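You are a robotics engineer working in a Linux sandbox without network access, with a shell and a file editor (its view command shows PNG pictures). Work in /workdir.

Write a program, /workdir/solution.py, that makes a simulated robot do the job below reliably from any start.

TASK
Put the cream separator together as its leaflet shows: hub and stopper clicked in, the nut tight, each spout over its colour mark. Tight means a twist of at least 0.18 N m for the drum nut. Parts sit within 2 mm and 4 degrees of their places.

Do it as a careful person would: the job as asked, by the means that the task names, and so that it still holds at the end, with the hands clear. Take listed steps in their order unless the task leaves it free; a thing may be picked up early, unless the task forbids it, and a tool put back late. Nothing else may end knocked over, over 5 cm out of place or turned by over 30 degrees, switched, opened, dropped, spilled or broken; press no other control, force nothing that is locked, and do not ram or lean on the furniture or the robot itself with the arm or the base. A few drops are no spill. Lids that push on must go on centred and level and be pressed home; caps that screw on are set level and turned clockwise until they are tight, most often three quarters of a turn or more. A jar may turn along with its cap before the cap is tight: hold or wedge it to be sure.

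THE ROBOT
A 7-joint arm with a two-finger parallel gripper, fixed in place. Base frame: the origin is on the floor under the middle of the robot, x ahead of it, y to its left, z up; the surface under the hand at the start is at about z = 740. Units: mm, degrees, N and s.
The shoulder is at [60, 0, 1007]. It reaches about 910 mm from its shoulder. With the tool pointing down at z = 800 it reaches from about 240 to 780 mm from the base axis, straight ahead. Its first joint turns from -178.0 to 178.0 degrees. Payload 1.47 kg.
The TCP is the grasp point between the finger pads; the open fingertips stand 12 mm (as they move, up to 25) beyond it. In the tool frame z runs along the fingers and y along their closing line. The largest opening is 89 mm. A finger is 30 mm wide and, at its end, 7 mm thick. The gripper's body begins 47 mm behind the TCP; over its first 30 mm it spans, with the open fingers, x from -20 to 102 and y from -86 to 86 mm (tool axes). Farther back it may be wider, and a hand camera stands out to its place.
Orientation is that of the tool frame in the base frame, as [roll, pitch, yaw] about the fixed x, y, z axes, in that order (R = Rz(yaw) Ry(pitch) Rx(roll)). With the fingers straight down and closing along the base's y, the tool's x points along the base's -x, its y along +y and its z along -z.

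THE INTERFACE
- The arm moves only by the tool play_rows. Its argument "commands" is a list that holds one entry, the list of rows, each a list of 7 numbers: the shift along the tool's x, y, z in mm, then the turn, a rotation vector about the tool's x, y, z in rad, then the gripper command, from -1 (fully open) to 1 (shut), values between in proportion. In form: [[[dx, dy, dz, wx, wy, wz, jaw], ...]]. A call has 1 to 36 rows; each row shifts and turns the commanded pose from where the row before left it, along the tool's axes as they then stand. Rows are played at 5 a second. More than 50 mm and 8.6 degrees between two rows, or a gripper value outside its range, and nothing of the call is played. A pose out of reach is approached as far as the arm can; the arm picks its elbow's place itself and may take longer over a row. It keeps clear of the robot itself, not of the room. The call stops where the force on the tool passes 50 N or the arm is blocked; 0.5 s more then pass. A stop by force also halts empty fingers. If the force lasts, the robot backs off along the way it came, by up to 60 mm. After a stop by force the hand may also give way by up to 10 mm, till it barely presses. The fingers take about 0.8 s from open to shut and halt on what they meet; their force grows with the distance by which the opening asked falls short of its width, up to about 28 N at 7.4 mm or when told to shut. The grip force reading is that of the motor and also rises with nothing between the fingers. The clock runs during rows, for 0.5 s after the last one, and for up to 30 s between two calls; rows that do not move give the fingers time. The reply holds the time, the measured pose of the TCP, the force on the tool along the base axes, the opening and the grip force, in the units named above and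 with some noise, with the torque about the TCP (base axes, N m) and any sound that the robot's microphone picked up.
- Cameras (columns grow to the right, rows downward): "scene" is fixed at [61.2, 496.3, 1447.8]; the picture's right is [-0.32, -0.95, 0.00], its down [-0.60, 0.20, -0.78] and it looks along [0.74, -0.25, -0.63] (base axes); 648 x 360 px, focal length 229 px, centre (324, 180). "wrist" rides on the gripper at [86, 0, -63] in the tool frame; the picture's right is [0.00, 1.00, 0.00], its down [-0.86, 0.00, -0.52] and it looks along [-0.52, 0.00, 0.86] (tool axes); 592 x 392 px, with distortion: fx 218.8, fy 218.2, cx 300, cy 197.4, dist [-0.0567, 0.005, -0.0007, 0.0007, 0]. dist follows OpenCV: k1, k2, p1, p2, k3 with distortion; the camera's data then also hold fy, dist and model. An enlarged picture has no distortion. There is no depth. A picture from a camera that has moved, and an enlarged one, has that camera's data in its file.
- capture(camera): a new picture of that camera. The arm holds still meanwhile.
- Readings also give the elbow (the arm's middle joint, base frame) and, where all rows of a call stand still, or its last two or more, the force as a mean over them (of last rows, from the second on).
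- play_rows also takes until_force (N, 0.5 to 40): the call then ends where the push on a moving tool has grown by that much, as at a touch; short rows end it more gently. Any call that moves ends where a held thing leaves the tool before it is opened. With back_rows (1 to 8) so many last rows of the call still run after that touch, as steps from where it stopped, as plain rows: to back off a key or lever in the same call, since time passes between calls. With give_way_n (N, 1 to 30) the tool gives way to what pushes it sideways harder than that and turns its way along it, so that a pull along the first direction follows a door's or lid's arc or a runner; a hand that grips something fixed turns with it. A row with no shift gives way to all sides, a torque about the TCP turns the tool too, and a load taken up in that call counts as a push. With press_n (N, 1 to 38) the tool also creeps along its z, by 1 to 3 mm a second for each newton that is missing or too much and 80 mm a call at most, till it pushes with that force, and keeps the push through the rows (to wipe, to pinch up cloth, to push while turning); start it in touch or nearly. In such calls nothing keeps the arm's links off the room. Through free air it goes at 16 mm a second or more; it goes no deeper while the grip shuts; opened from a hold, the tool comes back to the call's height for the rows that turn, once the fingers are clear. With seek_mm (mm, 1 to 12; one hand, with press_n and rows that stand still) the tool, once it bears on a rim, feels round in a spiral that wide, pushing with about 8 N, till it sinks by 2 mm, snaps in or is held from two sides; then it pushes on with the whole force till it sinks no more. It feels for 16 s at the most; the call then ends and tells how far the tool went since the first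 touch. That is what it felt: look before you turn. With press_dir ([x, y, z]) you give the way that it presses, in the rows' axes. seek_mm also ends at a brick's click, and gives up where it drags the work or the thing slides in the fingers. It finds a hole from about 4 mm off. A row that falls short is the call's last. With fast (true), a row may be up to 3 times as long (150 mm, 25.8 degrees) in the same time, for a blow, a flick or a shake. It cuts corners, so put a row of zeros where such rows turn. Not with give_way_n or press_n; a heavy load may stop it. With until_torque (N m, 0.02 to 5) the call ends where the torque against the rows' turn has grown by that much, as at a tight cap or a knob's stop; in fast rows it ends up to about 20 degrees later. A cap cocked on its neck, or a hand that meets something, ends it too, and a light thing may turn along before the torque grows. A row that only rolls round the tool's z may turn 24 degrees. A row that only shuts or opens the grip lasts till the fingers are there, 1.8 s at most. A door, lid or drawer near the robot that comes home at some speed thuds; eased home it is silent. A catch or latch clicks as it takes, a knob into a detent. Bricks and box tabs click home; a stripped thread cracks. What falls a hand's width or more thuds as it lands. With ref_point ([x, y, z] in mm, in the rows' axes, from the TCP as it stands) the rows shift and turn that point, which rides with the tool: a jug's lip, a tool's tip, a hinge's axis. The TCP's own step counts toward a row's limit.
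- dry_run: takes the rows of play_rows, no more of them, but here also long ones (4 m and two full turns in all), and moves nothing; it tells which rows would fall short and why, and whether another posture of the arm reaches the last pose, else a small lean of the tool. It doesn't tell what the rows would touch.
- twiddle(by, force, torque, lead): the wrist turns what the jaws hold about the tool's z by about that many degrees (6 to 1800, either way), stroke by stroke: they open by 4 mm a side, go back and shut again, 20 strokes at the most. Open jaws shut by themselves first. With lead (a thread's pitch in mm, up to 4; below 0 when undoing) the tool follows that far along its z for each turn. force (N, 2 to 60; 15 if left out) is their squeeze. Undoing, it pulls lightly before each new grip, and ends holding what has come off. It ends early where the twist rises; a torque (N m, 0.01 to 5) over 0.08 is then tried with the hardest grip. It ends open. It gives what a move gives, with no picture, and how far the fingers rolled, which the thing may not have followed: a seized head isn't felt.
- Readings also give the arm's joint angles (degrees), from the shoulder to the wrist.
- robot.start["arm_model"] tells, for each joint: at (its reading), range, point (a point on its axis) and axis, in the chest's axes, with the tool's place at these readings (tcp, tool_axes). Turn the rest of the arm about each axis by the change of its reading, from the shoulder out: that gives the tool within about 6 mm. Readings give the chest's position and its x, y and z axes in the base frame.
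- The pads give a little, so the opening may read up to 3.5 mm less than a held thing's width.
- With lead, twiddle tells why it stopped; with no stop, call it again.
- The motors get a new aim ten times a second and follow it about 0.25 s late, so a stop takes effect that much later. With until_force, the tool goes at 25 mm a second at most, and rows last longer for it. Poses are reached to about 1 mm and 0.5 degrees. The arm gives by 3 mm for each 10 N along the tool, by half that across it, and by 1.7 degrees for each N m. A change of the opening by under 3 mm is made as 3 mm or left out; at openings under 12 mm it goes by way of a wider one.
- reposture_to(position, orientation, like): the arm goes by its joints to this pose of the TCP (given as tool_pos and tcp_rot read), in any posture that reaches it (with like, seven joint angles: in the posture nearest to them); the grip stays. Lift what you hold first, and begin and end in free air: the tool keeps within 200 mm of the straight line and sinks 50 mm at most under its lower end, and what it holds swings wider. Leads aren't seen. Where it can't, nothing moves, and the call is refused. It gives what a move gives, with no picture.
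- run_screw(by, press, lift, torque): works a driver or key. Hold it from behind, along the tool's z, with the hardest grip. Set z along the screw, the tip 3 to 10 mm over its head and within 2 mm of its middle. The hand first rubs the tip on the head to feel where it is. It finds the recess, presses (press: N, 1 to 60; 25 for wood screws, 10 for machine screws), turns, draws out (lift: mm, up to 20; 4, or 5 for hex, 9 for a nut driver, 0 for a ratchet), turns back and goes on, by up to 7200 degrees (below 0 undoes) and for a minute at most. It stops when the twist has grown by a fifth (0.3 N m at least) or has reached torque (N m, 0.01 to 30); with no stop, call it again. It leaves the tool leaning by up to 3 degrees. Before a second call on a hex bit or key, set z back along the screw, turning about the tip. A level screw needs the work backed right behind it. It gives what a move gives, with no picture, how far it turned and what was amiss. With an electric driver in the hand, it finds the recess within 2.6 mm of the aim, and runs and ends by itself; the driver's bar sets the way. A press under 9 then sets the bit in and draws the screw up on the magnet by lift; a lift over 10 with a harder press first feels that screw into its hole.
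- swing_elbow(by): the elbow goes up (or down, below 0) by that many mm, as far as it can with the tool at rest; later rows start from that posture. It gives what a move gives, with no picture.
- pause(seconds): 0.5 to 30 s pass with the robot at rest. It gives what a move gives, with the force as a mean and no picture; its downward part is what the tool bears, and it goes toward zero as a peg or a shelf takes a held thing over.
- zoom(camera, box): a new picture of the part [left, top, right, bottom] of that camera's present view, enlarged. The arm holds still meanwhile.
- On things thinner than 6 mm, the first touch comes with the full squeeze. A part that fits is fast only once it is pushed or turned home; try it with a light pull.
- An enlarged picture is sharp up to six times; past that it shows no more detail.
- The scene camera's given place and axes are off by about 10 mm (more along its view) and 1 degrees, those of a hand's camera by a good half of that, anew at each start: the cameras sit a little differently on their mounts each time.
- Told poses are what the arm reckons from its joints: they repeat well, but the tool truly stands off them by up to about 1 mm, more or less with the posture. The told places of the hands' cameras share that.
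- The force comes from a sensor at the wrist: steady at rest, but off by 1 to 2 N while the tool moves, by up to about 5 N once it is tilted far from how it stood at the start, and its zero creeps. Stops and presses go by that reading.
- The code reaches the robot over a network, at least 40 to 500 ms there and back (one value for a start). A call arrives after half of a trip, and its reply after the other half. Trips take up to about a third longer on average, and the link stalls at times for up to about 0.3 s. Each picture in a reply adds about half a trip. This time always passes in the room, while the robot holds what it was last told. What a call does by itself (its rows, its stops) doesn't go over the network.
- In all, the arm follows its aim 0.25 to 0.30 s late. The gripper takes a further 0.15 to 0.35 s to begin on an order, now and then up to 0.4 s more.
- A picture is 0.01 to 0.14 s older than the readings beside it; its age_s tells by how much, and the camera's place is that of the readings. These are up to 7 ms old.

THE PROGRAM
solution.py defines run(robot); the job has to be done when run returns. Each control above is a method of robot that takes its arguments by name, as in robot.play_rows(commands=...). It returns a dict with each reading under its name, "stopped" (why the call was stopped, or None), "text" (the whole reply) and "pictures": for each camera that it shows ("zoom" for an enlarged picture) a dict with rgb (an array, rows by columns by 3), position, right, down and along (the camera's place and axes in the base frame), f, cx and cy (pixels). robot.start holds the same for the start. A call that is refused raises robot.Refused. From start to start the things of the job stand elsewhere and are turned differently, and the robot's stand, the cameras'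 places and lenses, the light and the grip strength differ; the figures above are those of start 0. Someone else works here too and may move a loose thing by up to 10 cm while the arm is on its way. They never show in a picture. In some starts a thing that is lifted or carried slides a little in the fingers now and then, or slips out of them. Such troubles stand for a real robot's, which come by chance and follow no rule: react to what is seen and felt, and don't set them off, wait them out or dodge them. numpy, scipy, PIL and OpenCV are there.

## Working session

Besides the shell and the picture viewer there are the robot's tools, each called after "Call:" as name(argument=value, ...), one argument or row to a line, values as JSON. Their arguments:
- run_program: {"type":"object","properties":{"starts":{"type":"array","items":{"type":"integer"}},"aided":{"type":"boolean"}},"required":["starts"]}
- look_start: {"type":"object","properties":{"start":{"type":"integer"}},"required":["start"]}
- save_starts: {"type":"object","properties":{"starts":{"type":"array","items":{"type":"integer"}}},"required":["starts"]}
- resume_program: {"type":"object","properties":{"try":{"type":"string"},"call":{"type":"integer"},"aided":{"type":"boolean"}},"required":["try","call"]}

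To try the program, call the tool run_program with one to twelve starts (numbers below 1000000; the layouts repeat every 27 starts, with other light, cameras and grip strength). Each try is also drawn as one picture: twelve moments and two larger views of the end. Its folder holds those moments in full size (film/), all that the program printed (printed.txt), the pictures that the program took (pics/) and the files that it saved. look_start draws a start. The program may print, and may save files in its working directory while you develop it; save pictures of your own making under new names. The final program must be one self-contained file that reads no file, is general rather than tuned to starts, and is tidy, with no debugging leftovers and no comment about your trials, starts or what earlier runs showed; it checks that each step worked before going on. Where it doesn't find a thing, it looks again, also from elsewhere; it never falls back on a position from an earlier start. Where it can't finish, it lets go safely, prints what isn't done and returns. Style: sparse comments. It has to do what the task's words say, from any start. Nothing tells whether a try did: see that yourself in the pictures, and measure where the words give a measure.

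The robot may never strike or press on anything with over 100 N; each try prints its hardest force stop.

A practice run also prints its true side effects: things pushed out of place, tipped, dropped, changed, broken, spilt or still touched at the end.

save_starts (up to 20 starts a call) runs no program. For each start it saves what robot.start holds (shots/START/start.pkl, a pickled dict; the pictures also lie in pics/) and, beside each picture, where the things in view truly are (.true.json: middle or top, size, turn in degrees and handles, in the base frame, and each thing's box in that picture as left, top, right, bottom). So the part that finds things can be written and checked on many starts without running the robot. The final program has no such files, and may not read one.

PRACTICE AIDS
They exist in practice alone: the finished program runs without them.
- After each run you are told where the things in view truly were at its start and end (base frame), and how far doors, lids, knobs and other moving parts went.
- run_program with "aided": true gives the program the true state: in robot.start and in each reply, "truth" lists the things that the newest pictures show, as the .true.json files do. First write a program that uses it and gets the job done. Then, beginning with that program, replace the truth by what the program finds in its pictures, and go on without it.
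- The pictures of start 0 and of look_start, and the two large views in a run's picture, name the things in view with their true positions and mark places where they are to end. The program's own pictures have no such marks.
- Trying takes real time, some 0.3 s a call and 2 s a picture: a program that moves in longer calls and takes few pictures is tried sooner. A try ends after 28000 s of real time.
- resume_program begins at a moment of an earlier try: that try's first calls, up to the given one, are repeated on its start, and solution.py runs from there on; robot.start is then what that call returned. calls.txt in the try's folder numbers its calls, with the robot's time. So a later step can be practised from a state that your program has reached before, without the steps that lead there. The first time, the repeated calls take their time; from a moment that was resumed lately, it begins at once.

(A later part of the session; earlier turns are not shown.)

```bash
cd /workdir && cat src/a_geom.py src/b_shapes.py
```

```text
"""Assembles the cream separator, finding every part with the wrist camera."""
from collections import Counter
from functools import cached_property
from itertools import product
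from typing import NamedTuple

import cv2
import numpy as np
from scipy.optimize import least_squares
from scipy.spatial import cKDTree
from scipy.spatial.transform import Rotation

UP = np.array([0., 0., 1.])
X_AXIS, Y_AXIS = np.eye(3)[:2]
TABLE, MAT = 740., 750.


# ---------------------------------------------------------------- geometry

def unit(v):
    v = np.asarray(v, float)
    return v / np.maximum(np.linalg.norm(v, axis=-1, keepdims=True), 1e-12)


def norm(v):
    return np.linalg.norm(v, axis=-1)


def spin(rotvec):
    return Rotation.from_rotvec(rotvec).as_matrix()


def turn(axis, degrees):
    return spin(unit(axis) * np.radians(degrees))


def rotvec(R):
    return Rotation.from_matrix(R).as_rotvec()


def heading(degrees):
    a = np.radians(degrees)
    return np.stack([np.cos(a), np.sin(a), 0 * a], -1)


def bearing(v):
    return np.degrees(np.arctan2(v[..., 1], v[..., 0]))


def wrap(degrees):
    return (degrees + 180) % 360 - 180


def angle(a, b):
    return np.degrees(np.arccos(np.clip(np.sum(unit(a) * unit(b), -1), -1, 1)))


def at_height(p, z):
    return np.array([p[0], p[1], z], float)


def swing(a, b):
    """The shortest rotation that takes direction a to direction b."""
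    axis = np.cross(a, b)
    if norm(axis) < 1e-9:
        axis = np.cross(a, X_AXIS if abs(a[0]) < .9 else Y_AXIS)
    return turn(axis, angle(a, b))


def tool_down(yaw, pitch=0.):
    """Fingers down with the camera toward `yaw`, then leaning by `pitch` to point that way."""
    x = heading(yaw)
    return np.c_[x, np.cross(-UP, x), -UP] @ turn(Y_AXIS, pitch)


class Pose:
    def __init__(self, p=(0, 0, 0), R=np.eye(3)):
        self.p, self.R = np.array(p, float), np.array(R, float)

    @property
    def axis(self):
        return self.R[:, 2]

    @property
    def tilt(self):
        return float(angle(self.axis, UP))

    def __call__(self, points):
        return np.asarray(points, float) @ self.R.T + self.p

    def __mul__(self, other):
        return Pose(self(other.p), self.R @ other.R)

    def local(self, points):
        return (np.asarray(points, float) - self.p) @ self.R

    def inverse(self):
        return Pose(-self.p @ self.R, self.R.T)

    def shifted(self, d):
        return Pose(self.p + d, self.R)

    def turned(self, R, about):
        return Pose(about + R @ (self.p - about), R @ self.R)


def corners(boxes):
    return np.stack([boxes[:, [i, j, k], [0, 1, 2]] for i in (0, 1) for j in (0, 1) for k in (0, 1)], 1)


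def box_distance(points, boxes):
    """Signed distance of each point from the nearest of the boxes (low and high corner)."""
    p = points[..., None, :]
    d = np.maximum(boxes[:, 0] - p, p - boxes[:, 1])
    return (norm(np.maximum(d, 0)) + np.minimum(d.max(-1), 0)).min(-1)


def height_over(points, boxes):
    """How far each point keeps above the boxes, or from them where it is beside them."""
    p = points[..., None, :]
    beside = norm(np.maximum(np.maximum(boxes[:, 0] - p, p - boxes[:, 1])[..., :2], 0)) - 2
    over = p[..., 2] - boxes[:, 1, 2]
    return np.where(beside < 0, over, np.hypot(beside, np.maximum(over, 0))).min(-1)


def boxes_block(boxes, points, eye):
    """Whether any box lies on the line from each point to the eye."""
    d = eye - points
    d = np.where(np.abs(d) < 1e-9, 1e-9, d)[:, None]
    a, b = (boxes[:, 0] - points[:, None]) / d, (boxes[:, 1] - points[:, None]) / d
    near, far = np.minimum(a, b).max(-1), np.maximum(a, b).min(-1)
    return ((near < far) & (far > 0) & (near < 1)).any(1)


# ---------------------------------------------------------------- shapes of the parts

class Shape:
    """A body of revolution, given by its section (radius, height), counter-clockwise, and bars fixed to it.

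    `rests` are the tilts at which it usually lies, `falls` those at which it may also lie after a fall.
    """

    def __init__(self, name, colour, section, bars=(), bar_frame=Pose(), rests=(0,), falls=()):
        self.name, self.colour, self.rests, self.falls = name, colour, rests, falls
        self.bars, self.bar_frame = np.array(bars, float).reshape(-1, 2, 3), bar_frame
        self.has_chute = bool(bars and section)
        self.a = np.array(section, float).reshape(-1, 2)
        self.b = np.roll(self.a, -1, 0)
        self.normal = unit((self.b - self.a)[:, ::-1] * [1, -1])
        self.radius, self.height = self.a.max(0) if section else np.abs(self.bars).max((0, 1))[::2]
        self.middle = np.array([0, 0, self.height / 2])
        self.extent = np.hypot(self.radius, self.height / 2)
        self.step = np.clip(self.radius / 9, 2, 5)
        rows = [*self._round_creases(), *self._bar_creases()]
        self.crease, self.tangent, *self.faces, self.bend = map(np.array, zip(*rows))
        self.skin, self.skin_normal = self._make_skin(self.step * 1.6)
        self.cloud = self._make_cloud()
        self.bounds = np.array([[self.cloud.min(0), self.cloud.max(0)]])
        self.girth = np.array([self.a[self.a[:, 1] >= z - 1, 0].max(initial=0) for z in range(int(self.height) + 1)])
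        self.sketches = None

    def _round_creases(self):
        """Points on the creases: place, direction, the two faces' normals and the angle between them."""
        for (r, z), m, n in zip(self.a, np.roll(self.normal, 1, 0), self.normal):
            bend = np.degrees(np.arctan2(m[0] * n[1] - m[1] * n[0], m @ n))
            if r > 0 and abs(bend) > 12:
                for out in heading(np.linspace(0, 360, int(max(16, 2 * np.pi * r / self.step)), endpoint=False)):
                    yield out * r + UP * z, np.cross(UP, out), out * m[0] + UP * m[1], out * n[0] + UP * n[1], bend

    def _bar_creases(self):
        axes = self.bar_frame.R.T
        for box, k, i, j in product(self.bars, range(3), (0, 1), (0, 1)):
            length = box[1, k] - box[0, k]
            count = int(length / (self.step + length / 60) + .4)
            for t in (np.arange(count) + .5) / max(count, 1):
                p = np.roll([box[0, k] + t * length, box[i, k - 2], box[j, k - 1]], k)
                yield self.bar_frame(p), axes[k], axes[k - 2] * (2 * i - 1), axes[k - 1] * (2 * j - 1), 90.

    def _make_skin(self, step):
        points, normals = [np.zeros((0, 3))], [np.zeros((0, 3))]
        for a, b, n in zip(self.a, self.b, self.normal):
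            count = int(norm(b - a) / step + .7)
            for r, z in a + (b - a) * ((np.arange(count) + .5) / max(count, 1))[:, None]:
                if r > 0:
                    out = heading(np.linspace(0, 360, int(2 * np.pi * r / step) + 3)[1:])
                    points.append(out * r + UP * z)
                    normals.append(out * n[0] + UP * n[1])
        return np.vstack(points), np.vstack(normals)

    def _make_cloud(self):
        points = np.vstack([self.crease[self.bend > 0], self.skin])
        return points[np.unique(np.round(points / (1.5 * self.step)), axis=0, return_index=True)[1]]

    def blocks(self, points, eye):
        """Whether the body lies between each point and the eye (both in its own frame)."""
        d = eye - points
        nr, nz = self.normal.T
        gap = np.sum(self.normal * self.a, 1) - nz * points[:, 2:]
        slope = nz * d[:, 2:]
        A = nr ** 2 * np.sum(d[:, :2] ** 2, 1)[:, None] - slope ** 2
        B = nr ** 2 * np.sum(d[:, :2] * points[:, :2], 1)[:, None] + gap * slope
        C = nr ** 2 * np.sum(points[:, :2] ** 2, 1)[:, None] - gap ** 2
        root = np.sqrt(np.maximum(B * B - A * C, 0))
        t = (np.stack([root, -root]) - B) / np.where(np.abs(A) < 1e-9, 1e-9, A)
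        r = np.hypot(points[:, :1] + t * d[:, :1], points[:, 1:2] + t * d[:, 1:2]) - self.a[:, 0]
        z = points[:, 2:] + t * d[:, 2:] - self.a[:, 1]
        along = z * nr - r * nz
        on = (np.abs(r * nr + z * nz) < .01) & (along >= 0) & (along <= norm(self.b - self.a))
        hit = (on & (t > 0) & (t < 1)).any((0, 2))
        return hit | boxes_block(self.bars, self.bar_frame.local(points), self.bar_frame.local(eye))

    def edges(self, eye):
        """Points, directions and weights of the edges that show from the eye."""
        front = [np.sum(f * (eye - self.crease), 1) > 0 for f in self.faces]
        outline = (front[0] != front[1]) & (self.bend > 0)
        keep = outline | (front[0] & front[1] & (np.abs(self.bend) > 30))
        inner = np.where(self.bend > 0, .5, .2) * np.minimum(np.abs(self.bend) / 90, 1) ** 2
        points, tangents = [self.crease[keep]], [self.tangent[keep]]
        lifts, weights = [unit(self.faces[0] + self.faces[1])[keep]], [np.where(outline, 1, inner)[keep]]
        for a, b, n in zip(self.a, self.b, self.normal):
            count = int(norm(b - a) / self.step + .3)
            cosine = n @ (a - [0, eye[2]]) / max(n[0] * np.hypot(eye[0], eye[1]), 1e-9)
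            if count and n[0] > .05 and abs(cosine) < 1:
                rz = a + (b - a) * ((np.arange(count) + .5) / count)[:, None]
                for side in (-1, 1):
                    out = heading(bearing(eye) + side * np.degrees(np.arccos(cosine)))
                    points.append(out * rz[:, :1] + UP * rz[:, 1:])
                    tangents.append(np.tile(UP * n[0] - out * n[1], (count, 1)))
                    lifts.append(np.tile(out * n[0] + UP * n[1], (count, 1)))
                    weights.append(np.ones(count))
        points, tangents, lifts, weights = map(np.concatenate, (points, tangents, lifts, weights))
        keep = ~self.blocks(points + .2 * lifts, eye)
        return points[keep], tangents[keep], weights[keep]

    def surface(self, eye):
        points = (self.skin + .2 * self.skin_normal)[np.sum(self.skin_normal * unit(eye - self.skin), 1) > .3]
        points = points[::len(points) // 120 + 1]
        return points[~self.blocks(points, eye)]

    def sketch(self, degrees):
        """A few edge points, their directions and surface points, as seen that far off the axis."""
        if self.sketches is None:
            rows = []
            for a in np.radians(np.arange(3, 180, 6)):
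                eye = self.middle + 350 * np.array([np.sin(a), 0, np.cos(a)])
                (p, t, w), skin = self.edges(eye), self.surface(eye)
                w = np.cumsum(w * (norm(p[:, :2]) < self.radius + .1) * norm(np.cross(t, unit(eye - p))))
                pick = np.searchsorted(w, (np.arange(44) + .5) / 44 * w[-1])
                spread = np.linspace(0, len(skin) - 1, 16).astype(int)
                rows.append(np.vstack([p[pick], p[pick] + .5 * t[pick], skin[spread]]) - self.middle)
            self.sketches = np.float32(rows)
        return self.sketches[np.minimum(degrees // 6, 29).astype(int)]

    def lowest(self, R):
        """Height of the lowest point over the body's origin, for an orientation."""
        return np.min(self.a[:, 1] * R[2, 2] - self.a[:, 0] * np.sqrt(max(1 - R[2, 2] ** 2, 0)))


SPIGOT = [(50.3, 6), (50.3, 0), (52.2, 0), (54.1, 2), (54.1, 6.3), (57.5, 6.3)]
SPOUT = [(36, 6)] + SPIGOT + [(57.5, 42), (54.7, 42), (54.7, 9), (38.5, 9), (38.5, 20.3), (36, 20.3)]
CHUTE = [[(0, 7.7, 0), (56, 9.9, 14.3)], [(0, -9.9, 0), (56, -7.7, 14.3)]], Pose((56, 0, 10.5), turn(Y_AXIS, 6))
CONE = [(23.5, 0), (25, 0), (25, 2.8), (13, 16.2), (12, 16.2)]

HOUSING = Shape('housing', 'red', [
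    (0, 0), (76, 0), (76, 10), (57.15, 81), (57.15, 96), (54.5, 96), (54.5, 78.2), (10, 78.2), (10, 84.3),
    (3.9, 84.3), (3.9, 99.2), (3.05, 100.2), (0, 100.2)])
HUB = Shape('hub', 'grey', [
    (4.2, 16), (4.2, 1), (5, 0), (31, 0), (31, 8), (25.8, 8), (25.8, 9.8), (12, 9.8), (12, 23.7), (8.9, 23.7),
    (8.9, 60), (7.8, 60), (7.8, 80), (0, 80), (0, 16)], rests=(0, 108))
GASKET = Shape('gasket', 'red', [(27, 0), (31, 0), (31, 4), (27, 4)])
DISC = Shape('cone disc', 'grey', CONE + [(12, 18), (9.6, 18), (9.6, 13.9), (12, 13.9)], falls=(130, 180))
NECKED = Shape('long necked disc', 'blue', CONE + [(12, 24), (9.6, 24), (9.6, 13.9), (12, 13.9)], falls=(122, 180))
HOOD = Shape('hood', 'grey', [
    (27.7, 0), (31.1, 0), (31.1, 30), (17.1, 45), (17.1, 54), (13.6, 54), (13.6, 44), (27.7, 29)], falls=(90, 180))
NUT = Shape('nut', 'yellow', [(8.6, 0), (17, 0), (17, 12), (8.6, 12)], falls=(90,))
SKIM = Shape('skim milk spout', 'grey', SPOUT, *CHUTE)
CREAM = Shape('cream spout', 'yellow', SPOUT, *CHUTE)
CHAMBER = Shape('float chamber', 'grey', [(0, 6)] + SPIGOT + [
    (57.5, 32), (54.7, 32), (54.7, 9), (28.5, 9), (28.5, 15), (26.2, 15), (26.2, 9), (0, 9)])
FLOAT = Shape('float', 'red', [(0, 0), (21, 0), (24, 3), (24, 13), (21, 16), (0, 16)], falls=(90,))
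BOWL = Shape('milk bowl', 'grey', [(0, 6)] + SPIGOT + [
    (80, 46.5), (80, 66), (77, 66), (77, 47.5), (55, 9), (10.8, 9), (10.8, 25), (5.8, 25), (5.8, 9), (0, 9)])
STOPPER = Shape('stopper', 'blue', [
    (0, 0), (4, 0), (5.3, 2), (5.3, 12), (8.2, 12), (8.2, 16), (5.2, 16), (5.2, 50), (8, 50), (11, 53), (11, 67),
    (8, 70), (0, 70)], rests=(0, 90))
# These sit with some play, so their places are measured.
ROAMING = HOOD, SKIM, CREAM, CHAMBER, FLOAT, BOWL, STOPPER
PEG = Shape('peg', 'warm', [(0, 0), (12, 0), (12, 21), (7, 21), (7, 27), (0, 27)])
PEGS = [(x, -10.5, 0) for x in (-129, -43, 43, 129)] + [(x, -111, 0) for x in (-129, -43)]
SLAB = [(-164.5, -159.5, -10), (164.5, 159.5, 0)]
BOARDS = [Shape('drum board', 'green', (), [SLAB, [(26, -144, 0), (32, -78, 8)], [(54, -144, 0), (60, -78, 8)]]),
          Shape('spout board', 'green', (), [SLAB, [(121, -34, 0), (149, -6, 15)]])]
```

```bash
cd /workdir && cat src/c_vision.py
```

```text
# ---------------------------------------------------------------- pictures and edge fitting

def finger_tip(opening):
    """How far the finger tips stand beyond the TCP."""
    return np.sqrt(55. ** 2 - (opening / 2 - 9) ** 2) - 30.04


def hand_boxes(opening):
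    """The gripper in the tool frame: four boxes for the fingers' ends, then the rest."""
    y, z = opening / 2, finger_tip(opening)
    pairs = [[(-15, y, z - 39), (15, y + 7, z)], [(-8, y + 7, z - 39), (8, y + 13, z - 9)],
             [(-14, y - 1, z - 58), (14, y + 19, z - 39)], [(-7, y + 19, z - 70), (7, y + 31, z - 47)],
             [(-7, y + 31, z - 105), (7, y + 43, z - 58)], [(-14, min(y, 16), -50), (14, y + 5, z - 52)]]
    boxes = []
    for low, high in pairs:
        boxes += [[low, high], [(low[0], -high[1], low[2]), (high[0], -low[1], high[2])]]
    boxes += [[(-22, -51, -90), (22, 51, -47)], [(-32, -51, -175), (32, 51, -90)],
              [(-52, -19, -115), (-22, 19, -73)], [(72, -17, -95), (112, 17, -55)],
              [(30, -8, -125), (80, 8, -85)], [(-44, -44, -290), (44, 44, -175)]]
    return np.array(boxes, float)


def finger_ends(opening):
    """Points on the edges of the fingers, near their ends."""
    rim = [(x, 0) for x in range(-15, 16, 5)] + list(product((-15, 15), (4, 8, 13)))
    return np.array([(x, side * (opening / 2 + y), finger_tip(opening) - back)
                     for (x, back), y, side in product(rim, (0, 7), (-1, 1))])


def ramp(x, low, high):
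    return np.clip((x - low) / (high - low), 0, 1)


def sample(image, uv):
    count = np.size(uv) // 2
    flat = np.zeros((count // 256 + 1, 256, 2), np.float32)
    flat.reshape(-1, 2)[:count] = np.reshape(uv, (-1, 2))
    out = cv2.remap(image, flat, None, cv2.INTER_LINEAR, borderMode=cv2.BORDER_REPLICATE)
    return out.reshape(-1, *image.shape[2:])[:count].reshape(np.shape(uv)[:-1] + image.shape[2:])


class Camera:
    """The wrist camera's place on the tool: as told, and the correction found for it."""

    def __init__(self, start):
        self.picture = start['pictures']['wrist']
        self.told = reported_pose(start).inverse() * picture_pose(self.picture)
        self.fix = Pose()

    @property
    def mount(self):
        return self.told * self.fix

    def register(self, shots):
        """From pairs of a tool reading and a picture's pose: the told mount, and the fixed offset between the two."""
        def solve(errors):
            A = np.vstack([np.c_[tool.R, np.eye(3)] for tool, _ in shots] + [np.diag([.1] * 5 + [1.5])])
            return np.linalg.lstsq(A, np.r_[np.ravel(errors), np.zeros(6)], rcond=None)[0].reshape(2, 3)

        own, common = solve([rotvec(eye.R @ (tool.R @ self.told.R).T) for tool, eye in shots])
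        self.told.R = spin(own) @ self.told.R
        own, shift = solve([(eye * self.told.inverse()).p - tool.p for tool, eye in shots])
        self.told.p += own
        return Pose(shift, spin(common))

    def box(self, tool, points, most=6.):
        """The part of the camera's picture that holds the points."""
        pic = self.picture
        h, w = pic['rgb'].shape[:2]
        p = (tool * self.mount).local(points)
        xy = np.clip(p[:, :2] / np.maximum(p[:, 2:], 1), -1.6, 1.6)
        r = np.sum(xy ** 2, 1, keepdims=True)
        uv = xy * (1 + pic['dist'][0] * r + pic['dist'][1] * r * r) * pic['f'] + [pic['cx'], pic['cy']]
        low, high = np.clip(uv.min(0), 0, [w, h]), np.clip(uv.max(0), 0, [w, h])
        half = np.array([w, h]) / 2 * max(1 / most, np.max((high - low) / [w, h]))
        centre = np.clip((low + high) / 2, half, [w, h] - half)
        return [int(round(x)) for x in (*(centre - half), *(centre + half))]


def reported_pose(reply):
    return Pose(reply['tool_pos'], Rotation.from_euler('xyz', reply['tcp_rot'], degrees=True).as_matrix())


def picture_pose(pic):
    axes = np.c_[pic['right'], pic['down'], pic['along']]
    return Pose(pic['position'], Rotation.from_matrix(axes).as_matrix())


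class View:
    def __init__(self, pic, camera, opening):
        self.camera, self.rgb = camera, pic['rgb']
        self.told = picture_pose(pic)
        self.f, self.centre = pic['f'], np.array([pic['cx'], pic['cy']]) - .5
        self.size = np.array(self.rgb.shape[1::-1])
        self.hand = hand_boxes(opening + 3.6)[:13] + np.array([-1.2, 1.2])[:, None]
        self.smooth = cv2.GaussianBlur(np.float32(self.rgb), (0, 0), .9)
        self.spread = {}
        self.grain = max(1., 2.5 * float(np.median(norm(self.smooth[:, 2:] - self.smooth[:, :-2]))) / 2)

    @property
    def pose(self):
        return self.told * self.camera.fix

    @property
    def tool(self):
        return self.told * self.camera.told.inverse()

    @cached_property
    def clear(self):
        """Where the gripper does not hide the scene."""
        mask = np.ones(self.rgb.shape[:2], np.float32)
        for box in self.tool(corners(self.hand)):
            box = box[self.pose.local(box)[:, 2] > 5]
            if len(box) > 2:
                cv2.fillConvexPoly(mask, cv2.convexHull(np.int32(self.project(box))), 0)
        return cv2.copyMakeBorder(cv2.erode(mask, np.ones((5, 5)))[2:-2, 2:-2], 2, 2, 2, 2, cv2.BORDER_CONSTANT)

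    @cached_property
    def colours(self):
        """How much each pixel is of each colour; "warm" is wood and yellow alike."""
        a, b = np.moveaxis(np.log((self.smooth[..., ::2] + 22) / (self.smooth[..., 1:2] + 22)), -1, 0)
        red, blue = ramp(a + .2 * b, .26, .4), ramp(b - a, .1, .35)
        green = ramp(-a - .1 * b, -.02, .05) * (1 - blue)
        warm = ramp(a - .25 * b, .3, .4) * (1 - red)
        grey = (1 - red) * (1 - blue) * (1 - green) * (1 - warm)
        yellow = warm * (1 - .6 * ramp(a + .2 * b, .12, .2))
        names = 'red', 'blue', 'green', 'grey', 'yellow', 'warm'
        return dict(zip(names, np.uint8(255 * self.clear * [red, blue, green, grey, yellow, warm])))

    def colour(self, name, points):
        return sample(self.colours[name], self.project(points)) / 255

    def directions(self, blur):
        """The picture's edges as vectors of twice their angle, spread over some pixels."""
        if blur not in self.spread:
            gy, gx = np.gradient(self.smooth, axis=(0, 1))
            xx, xy, yy = (np.sum(g, -1) for g in (gx * gx, gx * gy, gy * gy))
            field = np.dstack([yy - xx, -2 * xy]) / (xx + yy + (3 * self.grain) ** 2)[..., None]
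            self.spread[blur] = np.dstack([cv2.GaussianBlur(field * self.clear[..., None], (0, 0), blur), self.clear])
        return self.spread[blur]

    def likeness(self, shape, axis, middles):
        """For many places at once: the edges and the colour that agree with the shape, and the share in view."""
        camera = self.pose
        ray = camera.p - middles
        side = unit(np.cross(axis, ray))
        frames = np.stack([np.cross(side, axis), side, np.broadcast_to(axis, side.shape)], 1) @ camera.R
        q = shape.sketch(angle(ray, axis)) @ np.float32(frames) + np.float32(camera.local(middles))[:, None]
        uv = q[..., :2] / np.maximum(q[..., 2:], 1) * np.float32(self.f) + np.float32(self.centre)
        x, y = np.moveaxis(uv[:, 44:88] - uv[:, :44], -1, 0)
        found = sample(self.directions(max(1, round(2 * np.median(self.f / norm(ray))))), uv[:, :44])
        edges = (found[..., 0] * (x * x - y * y) + found[..., 1] * 2 * x * y) / (x * x + y * y + 1e-9)
        seen, tint = found[..., 2].mean(1), sample(self.colours[shape.colour], uv[:, 88:]).mean(1) / 255
        return np.array([edges.mean(1), tint, seen]) * (seen > .4)

    def tint(self, shape, pose, others=()):
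        """The colour's agreement at each visible spot of the shape's surface."""
        p = pose(shape.surface(pose.local(self.pose.p)))
        return self.colour(shape.colour, p[self.shows(p, others)])

    def project(self, points):
        p = self.pose.local(points)
        return p[..., :2] / np.maximum(p[..., 2:], 1) * self.f + self.centre

    def ray(self, uv):
        xy = (np.asarray(uv, float) - self.centre) / self.f
        return np.concatenate([xy, np.ones_like(xy[..., :1])], -1) @ self.pose.R.T

    def on_level(self, uv, z):
        d, eye = self.ray(uv), self.pose.p
        return eye + d * ((z - eye[2]) / np.minimum(d[..., 2:], -1e-3))

    def scale(self, point):
        return self.f / max(self.pose.local(point)[2], 20)

    def shows(self, points, others=()):
        uv, eye = self.project(points), self.pose.p
        seen = np.all((uv > 3) & (uv < self.size - 4), 1) & (self.pose.local(points)[:, 2] > 10)
        seen &= ~boxes_block(self.hand, self.tool.local(points), self.tool.local(eye))
        for shape, pose in others:
            offset, rays = pose(shape.middle) - eye, unit(points - eye)
            near = seen & (offset @ offset - (rays @ offset) ** 2 < shape.extent ** 2)
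            if near.any():
                seen[near] = ~shape.blocks(pose.local(points[near]), pose.local(eye))
        return seen

    def outline(self, shape, pose, others=()):
        """The shape's visible edges: points, pixels, normals in the picture and weights."""
        p, t, w = shape.edges(pose.local(self.pose.p))
        p, t = pose(p), t @ pose.R.T
        seen = self.shows(p, others)
        p, t, w = p[seen], t[seen], w[seen]
        uv = self.project(p)
        along = self.project(p + .1 * t) - uv
        length = np.minimum(norm(along) / (.1 * self.scale(pose(shape.middle))), 1)
        return p, uv, unit(along[:, ::-1] * [1, -1]), w * length

    def nearest_edge(self, uv, normal, reach):
        """For each pixel, the offset along its normal to the likeliest edge, and its clarity."""
        steps = np.arange(-int(reach) - 3, int(reach) + 4.)
        side = normal[:, None, ::-1] * [-1.5, 1.5]
        line = uv[:, None] + normal[:, None] * steps[:, None]
        left, middle, right = (sample(self.smooth, line + k * side) for k in (-1, 0, 1))
        mean = (left + middle + right) / 3
        across = norm(mean[:, 2:] - mean[:, :-2]) / 2
        along = norm(right - left)[:, 1:-1] / 3
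        before, here, after = across[:, :-2], across[:, 1:-1], across[:, 2:]
        peak = (here >= before) & (here > after) & (here > 1.7 * along[:, 1:-1])
        offset = steps[2:-2] + .5 * (before - after) / np.minimum(before - 2 * here + after, -1e-6)
        clarity = peak * here ** 2 / (here ** 2 + (2 * self.grain) ** 2)
        merit = clarity * here ** .3 * np.exp(-np.minimum((offset / reach) ** 2, 30))
        best = np.arange(len(uv)), merit.argmax(1)
        return np.where(peak[best], offset[best], 0), clarity[best]

    def misfit(self, shape, pose, reach, others=()):
        """Edge points, the directions in which they are measured, their errors (mm) and weights."""
        p, uv, normal, w = self.outline(shape, pose, others)
        if len(p) < 3:
            return np.zeros((0, 3)), np.zeros((0, 3)), np.zeros(0), np.zeros(0), np.zeros(0)
        camera = self.pose
        offset, clarity = self.nearest_edge(uv, normal, max(reach * self.scale(pose(shape.middle)), 1.8))
        q = camera.local(p)
        direction = np.c_[normal, -np.sum(normal * q[:, :2], 1) / q[:, 2]] @ camera.R.T
        return p, direction, offset * q[:, 2] / self.f, w, clarity


class SceneView(View):
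    """The fixed camera's picture at the start."""

    def __init__(self, start, camera):
        super().__init__(start['pictures']['scene'], camera, 0)
        self.clear = np.pad(np.ones(self.size[::-1] - 4, np.float32), 2)


def robust(error, reach):
    return 1 / (1 + (error / (.5 * reach)) ** 2) ** 2


def fit(parts, pose, views, reach, slack, others=(), frame=np.eye(3)):
    """Draws a rigid group of (shape, place) onto the edges in the views; returns its pose and the share found.

    `slack` is how far it is expected to move: mm along the axes of `frame`, then degrees of tilt and of spin.
    """
    first, pivot = pose, np.mean([place(shape.middle) for shape, place in parts], 0)
    stiff, own = np.zeros((6, 6)), np.outer(pose.axis, pose.axis)
    stiff[:3, :3] = frame @ np.diag(1 / np.square(slack[:3])) @ frame.T
    stiff[3:, 3:] = (np.eye(3) - own) / np.radians(slack[3]) ** 2 + own / np.radians(slack[4]) ** 2
    for now in (reach, reach, .6 * reach, .4 * reach, max(.25 * reach, .6), .6):
        centre, placed = pose(pivot), [(shape, pose * place) for shape, place in parts]
        rows = [v.misfit(*part, now, [*others, *placed[:i], *placed[i + 1:]])
                for v in views for i, part in enumerate(placed)]
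        p, d, error, w, clarity = map(np.concatenate, zip(*rows))
        if len(p) < 12:
            return pose, 0.
        J = np.c_[d, np.cross(p - centre, d)]
        moved = np.r_[centre - first(pivot), rotvec(pose.R @ first.R.T)]
        x = np.zeros(6)
        for spread in (2, 1, .7):
            k = w * clarity * robust(error - J @ x, max(spread * now, .6)) / max(now, .8) ** 2
            x = np.linalg.solve(J.T @ (J * k[:, None]) + stiff, J.T @ (k * error) - stiff @ moved)
        pose = pose.turned(spin(x[3:]), centre).shifted(x[:3])
    near = max(.45, .7 / max(v.scale(centre) for v in views))
    return pose, float(np.sum(w * clarity * np.exp(-((error - J @ x) / near) ** 2 / 2)) / (w.sum() + 3))
```

```bash
cd /workdir && cat src/d_detect.py src/e_scene.py
```

```text
# ---------------------------------------------------------------- finding things

class Thing:
    def __init__(self, shape, pose, score=0., views=()):
        self.shape, self.pose, self.score, self.views = shape, pose, score, list(views)

    @property
    def middle(self):
        return self.pose(self.shape.middle)

    @property
    def cloud(self):
        return self.pose(self.shape.cloud)

    def __iter__(self):
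        return iter((self.shape, self.pose))

    def overlaps(self, other):
        """Whether the two would take up the same room, or one would be a detail of the other."""
        small, big = sorted((self, other), key=lambda t: t.shape.extent)
        if norm(small.middle - big.middle) > small.shape.extent + big.shape.extent + 50:
            return False
        if small.shape is big.shape and norm(small.middle - big.middle) < 9:
            return True
        if GASKET in (small.shape, big.shape) and {small.shape, big.shape} & {DISC, NECKED, NUT}:
            return False
        p = big.pose.local(small.cloud)
        inside = norm(p[:, :2]) < big.shape.girth[np.clip(p[:, 2], 0, big.shape.height).astype(int)] - 1
        if big.shape.has_chute:
            inside |= (np.abs(p[:, 0] - 85) < 28) & (np.abs(p[:, 1]) < 10)
        return np.mean(inside & (p[:, 2] > -6) & (p[:, 2] < big.shape.height + 6)) > .2


def level_grid(centre, reach, step=4.):
    x = np.arange(-reach, reach + step, step)
    return np.stack([*np.meshgrid(x, x), np.zeros((len(x), len(x)))], -1) + centre


def colour_share(colour, views, points, blur=1):
    """For points on a grid, the share of the views that show the colour there."""
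    shown = sum(v.colour(colour, points) for v in views)
    seen = sum(sample(v.clear, v.project(points)) for v in views)
    return cv2.blur(shown, (blur, blur)) / (cv2.blur(seen, (blur, blur)) + .1)


def guesses(shape, views, grid, rests, count, allowed=True):
    """The likeliest rough poses of a shape that rests at about the grid's level."""
    size = int(shape.extent / norm(grid[0, 1] - grid[0, 0])) * 2 + 1
    share = colour_share(shape.colour, views, grid + UP * min(shape.height / 2, shape.radius), size)
    spots = grid[allowed & (share > (.06 if shape in (GASKET, STOPPER) else .14))]
    near = [sample(v.clear, v.project(spots)) > 0 for v in views]
    if shape.radius > 40:
        near = [v.shows(spots + UP * shape.height) | n for v, n in zip(views, near)]
    rows = []
    for tilt in rests if len(spots) else ():
        for yaw in range(0, 360, 15) if tilt % 180 else (0,):
            R = turn(UP, yaw) @ turn(Y_AXIS, tilt)
            for lift in (0,) if tilt % 180 else (-4, 4, 12):
                middles = spots + UP * (lift + shape.middle @ R[2] - shape.lowest(R))
                total = np.zeros((3, len(spots)))
                for view, some in zip(views, near):
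                    if some.any():
                        total[:, some] += view.likeness(shape, R[:, 2], middles[some])
                score = np.maximum(total[0], 0) * (total[1] + .1 * total[2]) / (total[2] + .4) ** 2
                rows += [(score[i], middles[i], R) for i in np.argsort(-score)[:40 * count]]
    found = []
    for score, middle, R in sorted(rows, key=lambda row: -row[0]):
        if found and (len(found) == count or score < .25 * found[0].score):
            break
        if all(norm(middle - t.middle) > .6 * shape.extent or angle(R[:, 2], t.pose.axis) > 50 for t in found):
            found.append(Thing(shape, Pose(middle - R @ shape.middle, R), score))
    return found


def judge(shape, pose, views, others=(), reach=4., slack=(15, 15, 8, 25), frame=np.eye(3)):
    """The shape fitted to the views, scored by edges and colour."""
    pose, share = fit([(shape, Pose())], pose, views, reach, (*slack, .02), others, frame)
    tint = np.concatenate([v.tint(shape, pose, others) for v in views])
    return Thing(shape, pose, share * ramp(tint.sum() / (len(tint) + 1), -.15, .55), views)


def best_of(things):
    return max(things, key=lambda thing: thing.score)


def polish(shape, pose, views, others, slack, frame=np.eye(3), tries=30):
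    """Fits from many starts near the pose, since neighbouring edges are easily taken for one another."""
    random = np.random.default_rng(0)
    best = judge(shape, pose, views, others, 2.5, slack, frame)
    ray = frame @ (unit(pose(shape.middle) - views[0].pose.p) @ frame * np.minimum(np.array(slack[:3]) / 3, 1))
    for i in range(3 * tries):
        if i >= tries and best.score > .62:
            break
        start, size = (best.pose, .5) if i % 2 else (pose, 1.)
        x = size * random.normal(size=6)
        start = start.shifted(frame @ (x[:3] * slack[:3] / 3) + 5 * x[3] * ray)
        start = start.turned(spin(start.R[:, :2] @ np.radians(.6 * slack[3] * x[4:])), start(shape.middle))
        best = max(best, judge(shape, start, views, others, 2.5 * size, slack, frame),
                   key=lambda thing: thing.score - .008 * norm(thing.middle - pose(shape.middle)))
    return best


def aim_chute(thing, views, others=(), span=12.):
    """Turns a spout about its axis to where its chute shows; tells whether it does show."""
    step = max(span / 45, .5)

    def evidence(pose):
        rows = [v.misfit(thing.shape, pose, 1.2 * step, others) for v in views]
        edges = sum(np.sum((w * c * robust(e, 2 * step))[norm(pose.local(p)[:, :2]) > 60]) for p, _, e, w, c in rows)
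        bed = pose([(x, y, 14) for x in range(62, 110, 6) for y in (-7, 0, 7)])
        tint = np.concatenate([v.colour(thing.shape.colour, bed[v.shows(bed)]) for v in views])
        return edges * tint.sum() / (len(tint) + 1)

    poses = [thing.pose * Pose(R=turn(UP, a)) for a in np.arange(-span, span + step, step)]
    scores = np.convolve([evidence(pose) for pose in poses], [.25, .5, .25], 'same')
    if scores.max() < 5:
        return False
    thing.pose = poses[np.argmax(scores)]
    return step == .5 or aim_chute(thing, views, others)


def settle(thing, views, others=(), levels=(TABLE, MAT, MAT + 8), tries=0):
    """Fits a thing as standing on one of the levels, and as leaning any way; keeps the best."""
    shape, pose = thing
    poses = [pose] + [pose.turned(turn(heading(a), 16), thing.middle) for a in range(0, 360, 72)]
    leaning = best_of([judge(shape, start, views, others) for start in poses])
    fits = [leaning, polish(shape, leaning.pose, views, others, (6, 6, 6, 8), tries=tries)] if tries else [leaning]
    for z in levels if abs(leaning.pose.axis[2]) > .9 else ():
        for start in (thing, leaning):
            R = swing(start.pose.axis, UP * np.sign(leaning.pose.axis[2])) @ start.pose.R
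            level = Pose(at_height(start.middle, z - shape.lowest(R)), R)
            fits.append(judge(shape, level, views, others, slack=(15, 15, .05, .03)))
            fits[-1].score *= 1.07
    best = best_of(fits)
    best.pose = Pose(best.pose.p, swing(pose.axis, best.pose.axis) @ pose.R)
    return best


def views_of(thing, views, most=3):
    """The views that show most of a thing."""
    worth = [v.shows(thing.cloud[::9]).mean() ** 2 * v.scale(thing.middle) for v in views]
    return [views[i] for i in np.argsort(worth)[::-1][:most] if worth[i] > .3 * max(worth)]


def candidates(shape, count, views, grid, known, fallen, allowed):
    rests = shape.rests + shape.falls * fallen
    for other in known:
        if other.shape is not GASKET:
            allowed = allowed & (norm((grid - other.middle)[..., :2]) > .8 * min(other.shape.radius, other.shape.extent / 1.5))
    for guess in guesses(shape, views, grid, rests, count * (1 + fallen), allowed):
        good = views_of(guess, views)
        if good and not any(guess.overlaps(t) for t in known):
            thing = settle(guess, good, known)
            if shape.has_chute:
                shown = aim_chute(thing, good, known, 180.)
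                thing = settle(thing, good, known)
                thing.score *= 1 if shown else .6
            if min(abs(thing.pose.tilt - rest) for rest in rests) < 50:
                yield thing


def detect(shapes, views, grid, known=(), lost=(), allowed=True):
    """Finds the shapes (one entry for each thing sought) among the known things; the plain ones first."""
    found, left = [], list(shapes)
    for least, more in ((.4, 3), (.27, 6)):
        things = [thing for shape in dict.fromkeys(left) for thing in candidates(
            shape, 2 * left.count(shape) + more, views, grid, [*known, *found], shape in lost, allowed)]
        for thing in sorted(things, key=lambda t: -t.score * t.shape.extent ** .3):
            if thing.shape in left and thing.score > least and not any(thing.overlaps(t) for t in (*known, *found)):
                found.append(thing)
                left.remove(thing.shape)
    return found


def find_housing(view, spot, reach):
    """The housing as one picture shows it, at any height, as the camera's own place is not known yet; a list of one or none."""
    things = [guess for z in (-28, -4, 20)
              for guess in guesses(HOUSING, [view], level_grid(at_height(spot, TABLE + z), reach, 3 + reach / 130), (0,), 2)]
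    for near in (5., 3.):
        things = [judge(HOUSING, thing.pose, [view], (), near, (20, 20, 20, 1)) for thing in things]
    return sorted((thing for thing in things if thing.score > .3), key=lambda thing: thing.score)[-1:]


def find_boards(views, shoulder):
    """The two green boards, left one first, each with its y axis pointing away from the robot."""
    grid, square = level_grid(at_height(shoulder, MAT), 950), level_grid(np.zeros(3), 240)
    green, wood = (np.float32(colour_share(colour, views, grid)) for colour in ('green', 'warm'))
    score, yaws, boards = np.zeros(green.shape), np.zeros(green.shape), []
    for yaw in np.arange(0, 90, 1.5):
        out = np.abs(square @ turn(UP, yaw)).max(-1)
        inside, beside = np.float32(out < 162), np.float32((out >= 162) & (out < 190))
        match = (cv2.filter2D(green - .5 * wood, -1, inside) - cv2.filter2D(green, -1, beside)) / inside.sum()
        score, yaws = np.maximum(score, match), np.where(match > score, yaw, yaws)
    for _ in range(2):
        spot = np.unravel_index(np.argmax(score), score.shape)
        if score[spot] < .1:
            return []
        boards.append((grid[spot], yaws[spot]))
        score[np.abs(norm(grid - grid[spot]) - 550) > 120] = 0
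    boards.sort(key=lambda board: -bearing(board[0] - shoulder))
    along = bearing(boards[1][0] - boards[0][0])
    return [Pose(p, turn(UP, along + (yaw - along + 45) % 90 - 45)) for p, yaw in boards]


def find_border(board, side, views):
    """Where the table's wood ends on one side of a board, as a frame whose y axis points beyond."""
    strip = np.c_[np.arange(-200, 201, 8.), np.zeros(51), np.full(51, TABLE - MAT)]
    lines = [board * Pose(R=turn(UP, side + yaw)) * Pose((0, y, 0))
             for y in range(185, 400, 3) for yaw in np.arange(-14, 14.1, 1.5)]
    before, beyond = (np.array([line(strip + [0, y, 0]) for line in lines]) for y in (-5, 5))
    score = sum(v.colour('warm', before) * v.colour('grey', beyond) for v in views)
    return lines[int(np.argmax(np.minimum(score, 2).sum(1)))].shifted(UP * (TABLE - MAT))


def mark_bearing(colour, views, bases, others):
    """The bearing of the triangle of that colour on the housing's side, or None."""
    bearings, z = np.arange(0, 360, .25), np.arange(28., 70.)[:, None]
    out = heading(bearings)
    side = out * np.interp(z, (10, 81), (76, 57.2))[..., None] + UP * z[..., None]
    off = np.abs(wrap(bearings))
    half = np.where(z < 42, 18.5, .54 * (66.5 - z))
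    inside, around, tip = off < half, (off >= half) & (off < np.maximum(half, 0) + 7), (off < half - 1) & (z > 44)

    def over(mask, values):
        spectrum = np.sum(np.fft.rfft(mask) * np.fft.rfft(values), 0)
        return np.fft.irfft(spectrum) / mask.sum()

    score = np.zeros(len(bearings))
    for view, base in zip(views, bases):
        points = base.p + side
        seen = view.shows(points.reshape(-1, 3), others).reshape(points.shape[:2])
        seen &= np.sum(unit(view.pose.p - points) * (out + .24 * UP), -1) > .25
        red, own = view.colour('red', points), view.colour(colour, points)
        contrast = over(around, red * seen) + over(inside, (1 - red) * seen) - 1
        score = np.maximum(score, contrast * (over(tip, own * seen) > .4))
    peak = bearings[np.argmax(score)]
    top = np.maximum(score - score.max() + .05, 0) * (np.abs(wrap(bearings - peak)) < 5)
    return peak + top @ wrap(bearings - peak) / top.sum() if score.max() > .55 else None


def calibrate(camera, sightings):
    """Corrects the camera's place from sightings (view, housing's top in the camera's frame) of the housing."""
    def errors(x):
        fix, rows = Pose(x[:3], spin(x[3:6] / 200)), []
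        for view, seen in sightings:
            d, ray = (view.told * fix).local(x[6:] + UP * 90) - seen, unit(seen)
            rows.append(d - .75 * ray * (ray @ d))
        return np.r_[np.ravel(rows), x[:6] * .03, (x[8] - TABLE) * .5]

    view, seen = sightings[-1]
    x = least_squares(errors, np.r_[np.zeros(6), at_height(view.pose(seen), TABLE)], loss='cauchy', f_scale=.6).x
    camera.fix = Pose(x[:3], spin(x[3:6] / 200))
    return x[6:], norm(errors(x)[:-7].reshape(-1, 3))


def refine_camera(camera, views, base):
    """Corrects the camera's place further by the housing's edges in all the views; returns the housing's place."""
    for reach in (3, 2, 1.2, .8, .6, .6):
        H, g = np.diag([.01] * 3 + [300] * 3 + [0, 0, .5]), np.zeros(9)
        for view in views:
            p, d, error, w, clarity = view.misfit(HOUSING, Pose(base), reach)
            eye, k = view.pose, w * clarity * robust(error, 1.2 * reach)
            J = np.c_[-d @ eye.R, -np.cross(p - eye.p, d) @ eye.R, d]
            k *= 30 / (k.sum() + 10)
            H, g = H + J.T @ (J * k[:, None]), g + J.T @ (k * error)
        x = np.linalg.solve(H, g)
        camera.fix, base = camera.fix * Pose(x[:3], spin(x[3:6])), base + x[6:]
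    return base


# ---------------------------------------------------------------- what is where

class Scene:
    def __init__(self, shoulder):
        self.shoulder = shoulder
        self.boards, self.borders, self.screens, self.loose = [], [], [], []
        self.base, self.built = None, [(HOUSING, Pose())]
        self.unknown_top = TABLE + 105

    @property
    def tower(self):
        return [Thing(shape, self.base * place) for shape, place in self.built] if self.base else []

    @property
    def pegs(self):
        return [Thing(PEG, board * Pose(p)) for board in self.boards[:1] for p in PEGS]

    @property
    def showing(self):
        """The parts of the tower that are not shut in by others."""
        shapes = {shape for shape, _ in self.built}
        hidden = {GASKET, DISC, NECKED} if HOOD in shapes else set()
        hidden |= {HUB, HOOD, NUT} if CHAMBER in shapes else set()
        hidden |= {FLOAT} if BOWL in shapes else set()
        return [(shape, place) for shape, place in self.built if shape not in hidden]

    @property
    def ring(self):
        """The uppermost of the tower's wide parts."""
        return [(shape, place) for shape, place in self.built if shape.radius > 50][-1]

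    @property
    def top(self):
        return max(place.p[2] + shape.height for shape, place in self.built)

    def others(self, but=None):
        standing = [Thing(shape, self.base * place) for shape, place in self.showing] if self.base else []
        return [thing for thing in self.loose + standing if thing is not but]

    def under_seat(self, thing, height):
        """Whether the thing would be inside what is already built, up to that height."""
        d = thing.middle - self.base(thing.shape.middle + UP * height)
        return norm(d[:2]) < 15 and d[2] < -3

    def lay_out(self, boards, views):
        """Takes the boards' places and finds the leaflets behind them and the wall beside them."""
        self.boards = boards
        leaflet, wall = np.array([[(-330, 0, 0), (330, 200, 310)]]), np.array([[(-900, 0, 0), (900, 200, 900)]])
        self.borders = [find_border(board, 0, views) for board in boards] + [find_border(boards[1], -90, views)]
        self.screens = [(border * Pose(R=turn(X_AXIS, -25)), leaflet) for border in self.borders[:2]]
        self.screens.append((self.borders[2], wall))
        self.screens.append((Pose(self.shoulder), np.array([[(-80, -80, -300), (80, 80, 120)]])))

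    def place_boards(self, views):
        groups = [(BOARDS[0], Pose()), *((PEG, Pose(p)) for p in PEGS)], [(BOARDS[1], Pose())]
        for i, parts in enumerate(groups):
            pose, share = fit(parts, self.boards[i], views, 5., (6, 6, .02, .01, 2), self.others())
            if share > .2:
                self.boards[i] = pose

    def floors(self):
        table = np.array([[(-2000, -2000, 0), (2000, 2000, self.unknown_top or TABLE)]])
        return [(Pose(), table)] + [(pose, board.bars) for pose, board in zip(self.boards, BOARDS)]

    def on_table(self, points):
        left, right, side = (border.local(points) for border in self.borders)
        behind = np.where(np.abs(left[..., 0]) < np.abs(right[..., 0]), left[..., 1], right[..., 1]) > 10
        x, y, _ = np.moveaxis(self.boards[0].local(points), -1, 0)
        return ~behind & (side[..., 1] < 10) & (y > -230) & (x > -300)

    def level(self, points):
        """The height of the surface at each point."""
        level = np.full(points.shape[:-1], TABLE)
        for pose, board in zip(self.boards, BOARDS):
            p = pose.local(points)[..., :2]
            for low, high in board.bars:
                level[np.all((p > low[:2]) & (p < high[:2]), -1)] = MAT + high[2]
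        return level

    def free_places(self, shape, R):
        """Flat places where the shape has room in that orientation, each with how much."""
        left, right = self.boards
        spots = np.array([left((0, depth, 0)) * (1 - along) + right((0, depth, 0)) * along
                          for along, depth in product(np.linspace(-.2, 1.2, 41), range(-120, 181, 20))])
        foot = np.unique(np.round((shape.cloud - shape.middle) @ R.T * [1, 1, 0] / 8), axis=0) * 8
        under = spots[:, None] + foot + 5 * unit(foot)
        levels = self.level(under)
        flat = (np.ptp(levels, axis=1) == 0) & (left.local(under)[..., 1].min(1) > -150)
        taken = cKDTree(np.vstack([thing.cloud for thing in self.others() + self.pegs])[:, :2])
        free = np.minimum(taken.query(under[flat, :, :2], distance_upper_bound=45)[0].min(1), 45)
        return [(Pose(at_height(spot - R @ shape.middle, level - shape.lowest(R)), R), gap)
                for spot, level, gap in zip(spots[flat], levels[flat, 0], free) if gap > 6]


class Room:
    """Tells how far the hand, and what it holds, would keep from everything else."""

    def __init__(self, scene, but=None):
        self.points = np.vstack([t.cloud for t in scene.others(but) + scene.pegs] + [np.zeros((0, 3))])
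        self.floors, self.screens = scene.floors(), scene.screens

    @staticmethod
    def nearest(points, pose, boxes, far=60):
        p = pose.local(points)
        p = p[np.all((p > boxes[:, 0].min(0) - far) & (p < boxes[:, 1].max(0) + far), 1)]
        return box_distance(p, boxes).min(initial=far)

    def clearance(self, points, measure=height_over):
        return min(measure(pose.local(points), boxes).min() for pose, boxes in self.floors)

    def floor(self, tool, opening):
        """How far the finger ends would keep above the surfaces."""
        return self.clearance(tool(finger_ends(opening)))

    def grounded(self, thing, ray):
        """The thing's pose, moved along the line of sight so that it neither sinks into a surface nor hovers."""
        cloud = thing.cloud
        height = self.clearance(cloud, box_distance) + .5
        if height > 0 and len(self.points) and cKDTree(self.points).query(cloud)[0].min() < 5 + height:
            return thing.pose
        return thing.pose.shifted(-ray * (height - np.clip(height, -.5, .5)) * (abs(height) < 5) / max(ray[2], .5))

    def gaps(self, tool, opening, held=None, links=None):
        """The gap to things and the gap to the surfaces beneath."""
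        boxes = hand_boxes(opening)
        outline = tool(np.vstack([corners(boxes).reshape(-1, 3), finger_ends(opening)]))
        gap = self.nearest(self.points, tool, boxes)
        if held:
            outline = np.vstack([outline, (tool * held.pose)(held.shape.cloud[::3])])
            gap = min(gap, self.nearest(self.points, tool * held.pose, held.shape.bounds))
        if links is not None:
            forearm, girth = np.vstack([np.linspace(links[3], links[5], 7), links[6]]), np.r_[[65] * 5, 75, 85, 60]
            tall = self.points[self.points[:, 2] > forearm[:, 2].min() - 150][::4]
            gap = min(gap, (norm(tall[:, None] - forearm) - girth).min(initial=100), (forearm[:, 2] - girth).min() - MAT,
                      *((box_distance(pose.local(forearm), boxes) - girth + 5).min() for pose, boxes in self.screens[:3]))
        gap = min([gap] + [self.nearest(outline, *screen) - 3 for screen in self.screens])
        return gap, self.clearance(outline)
```

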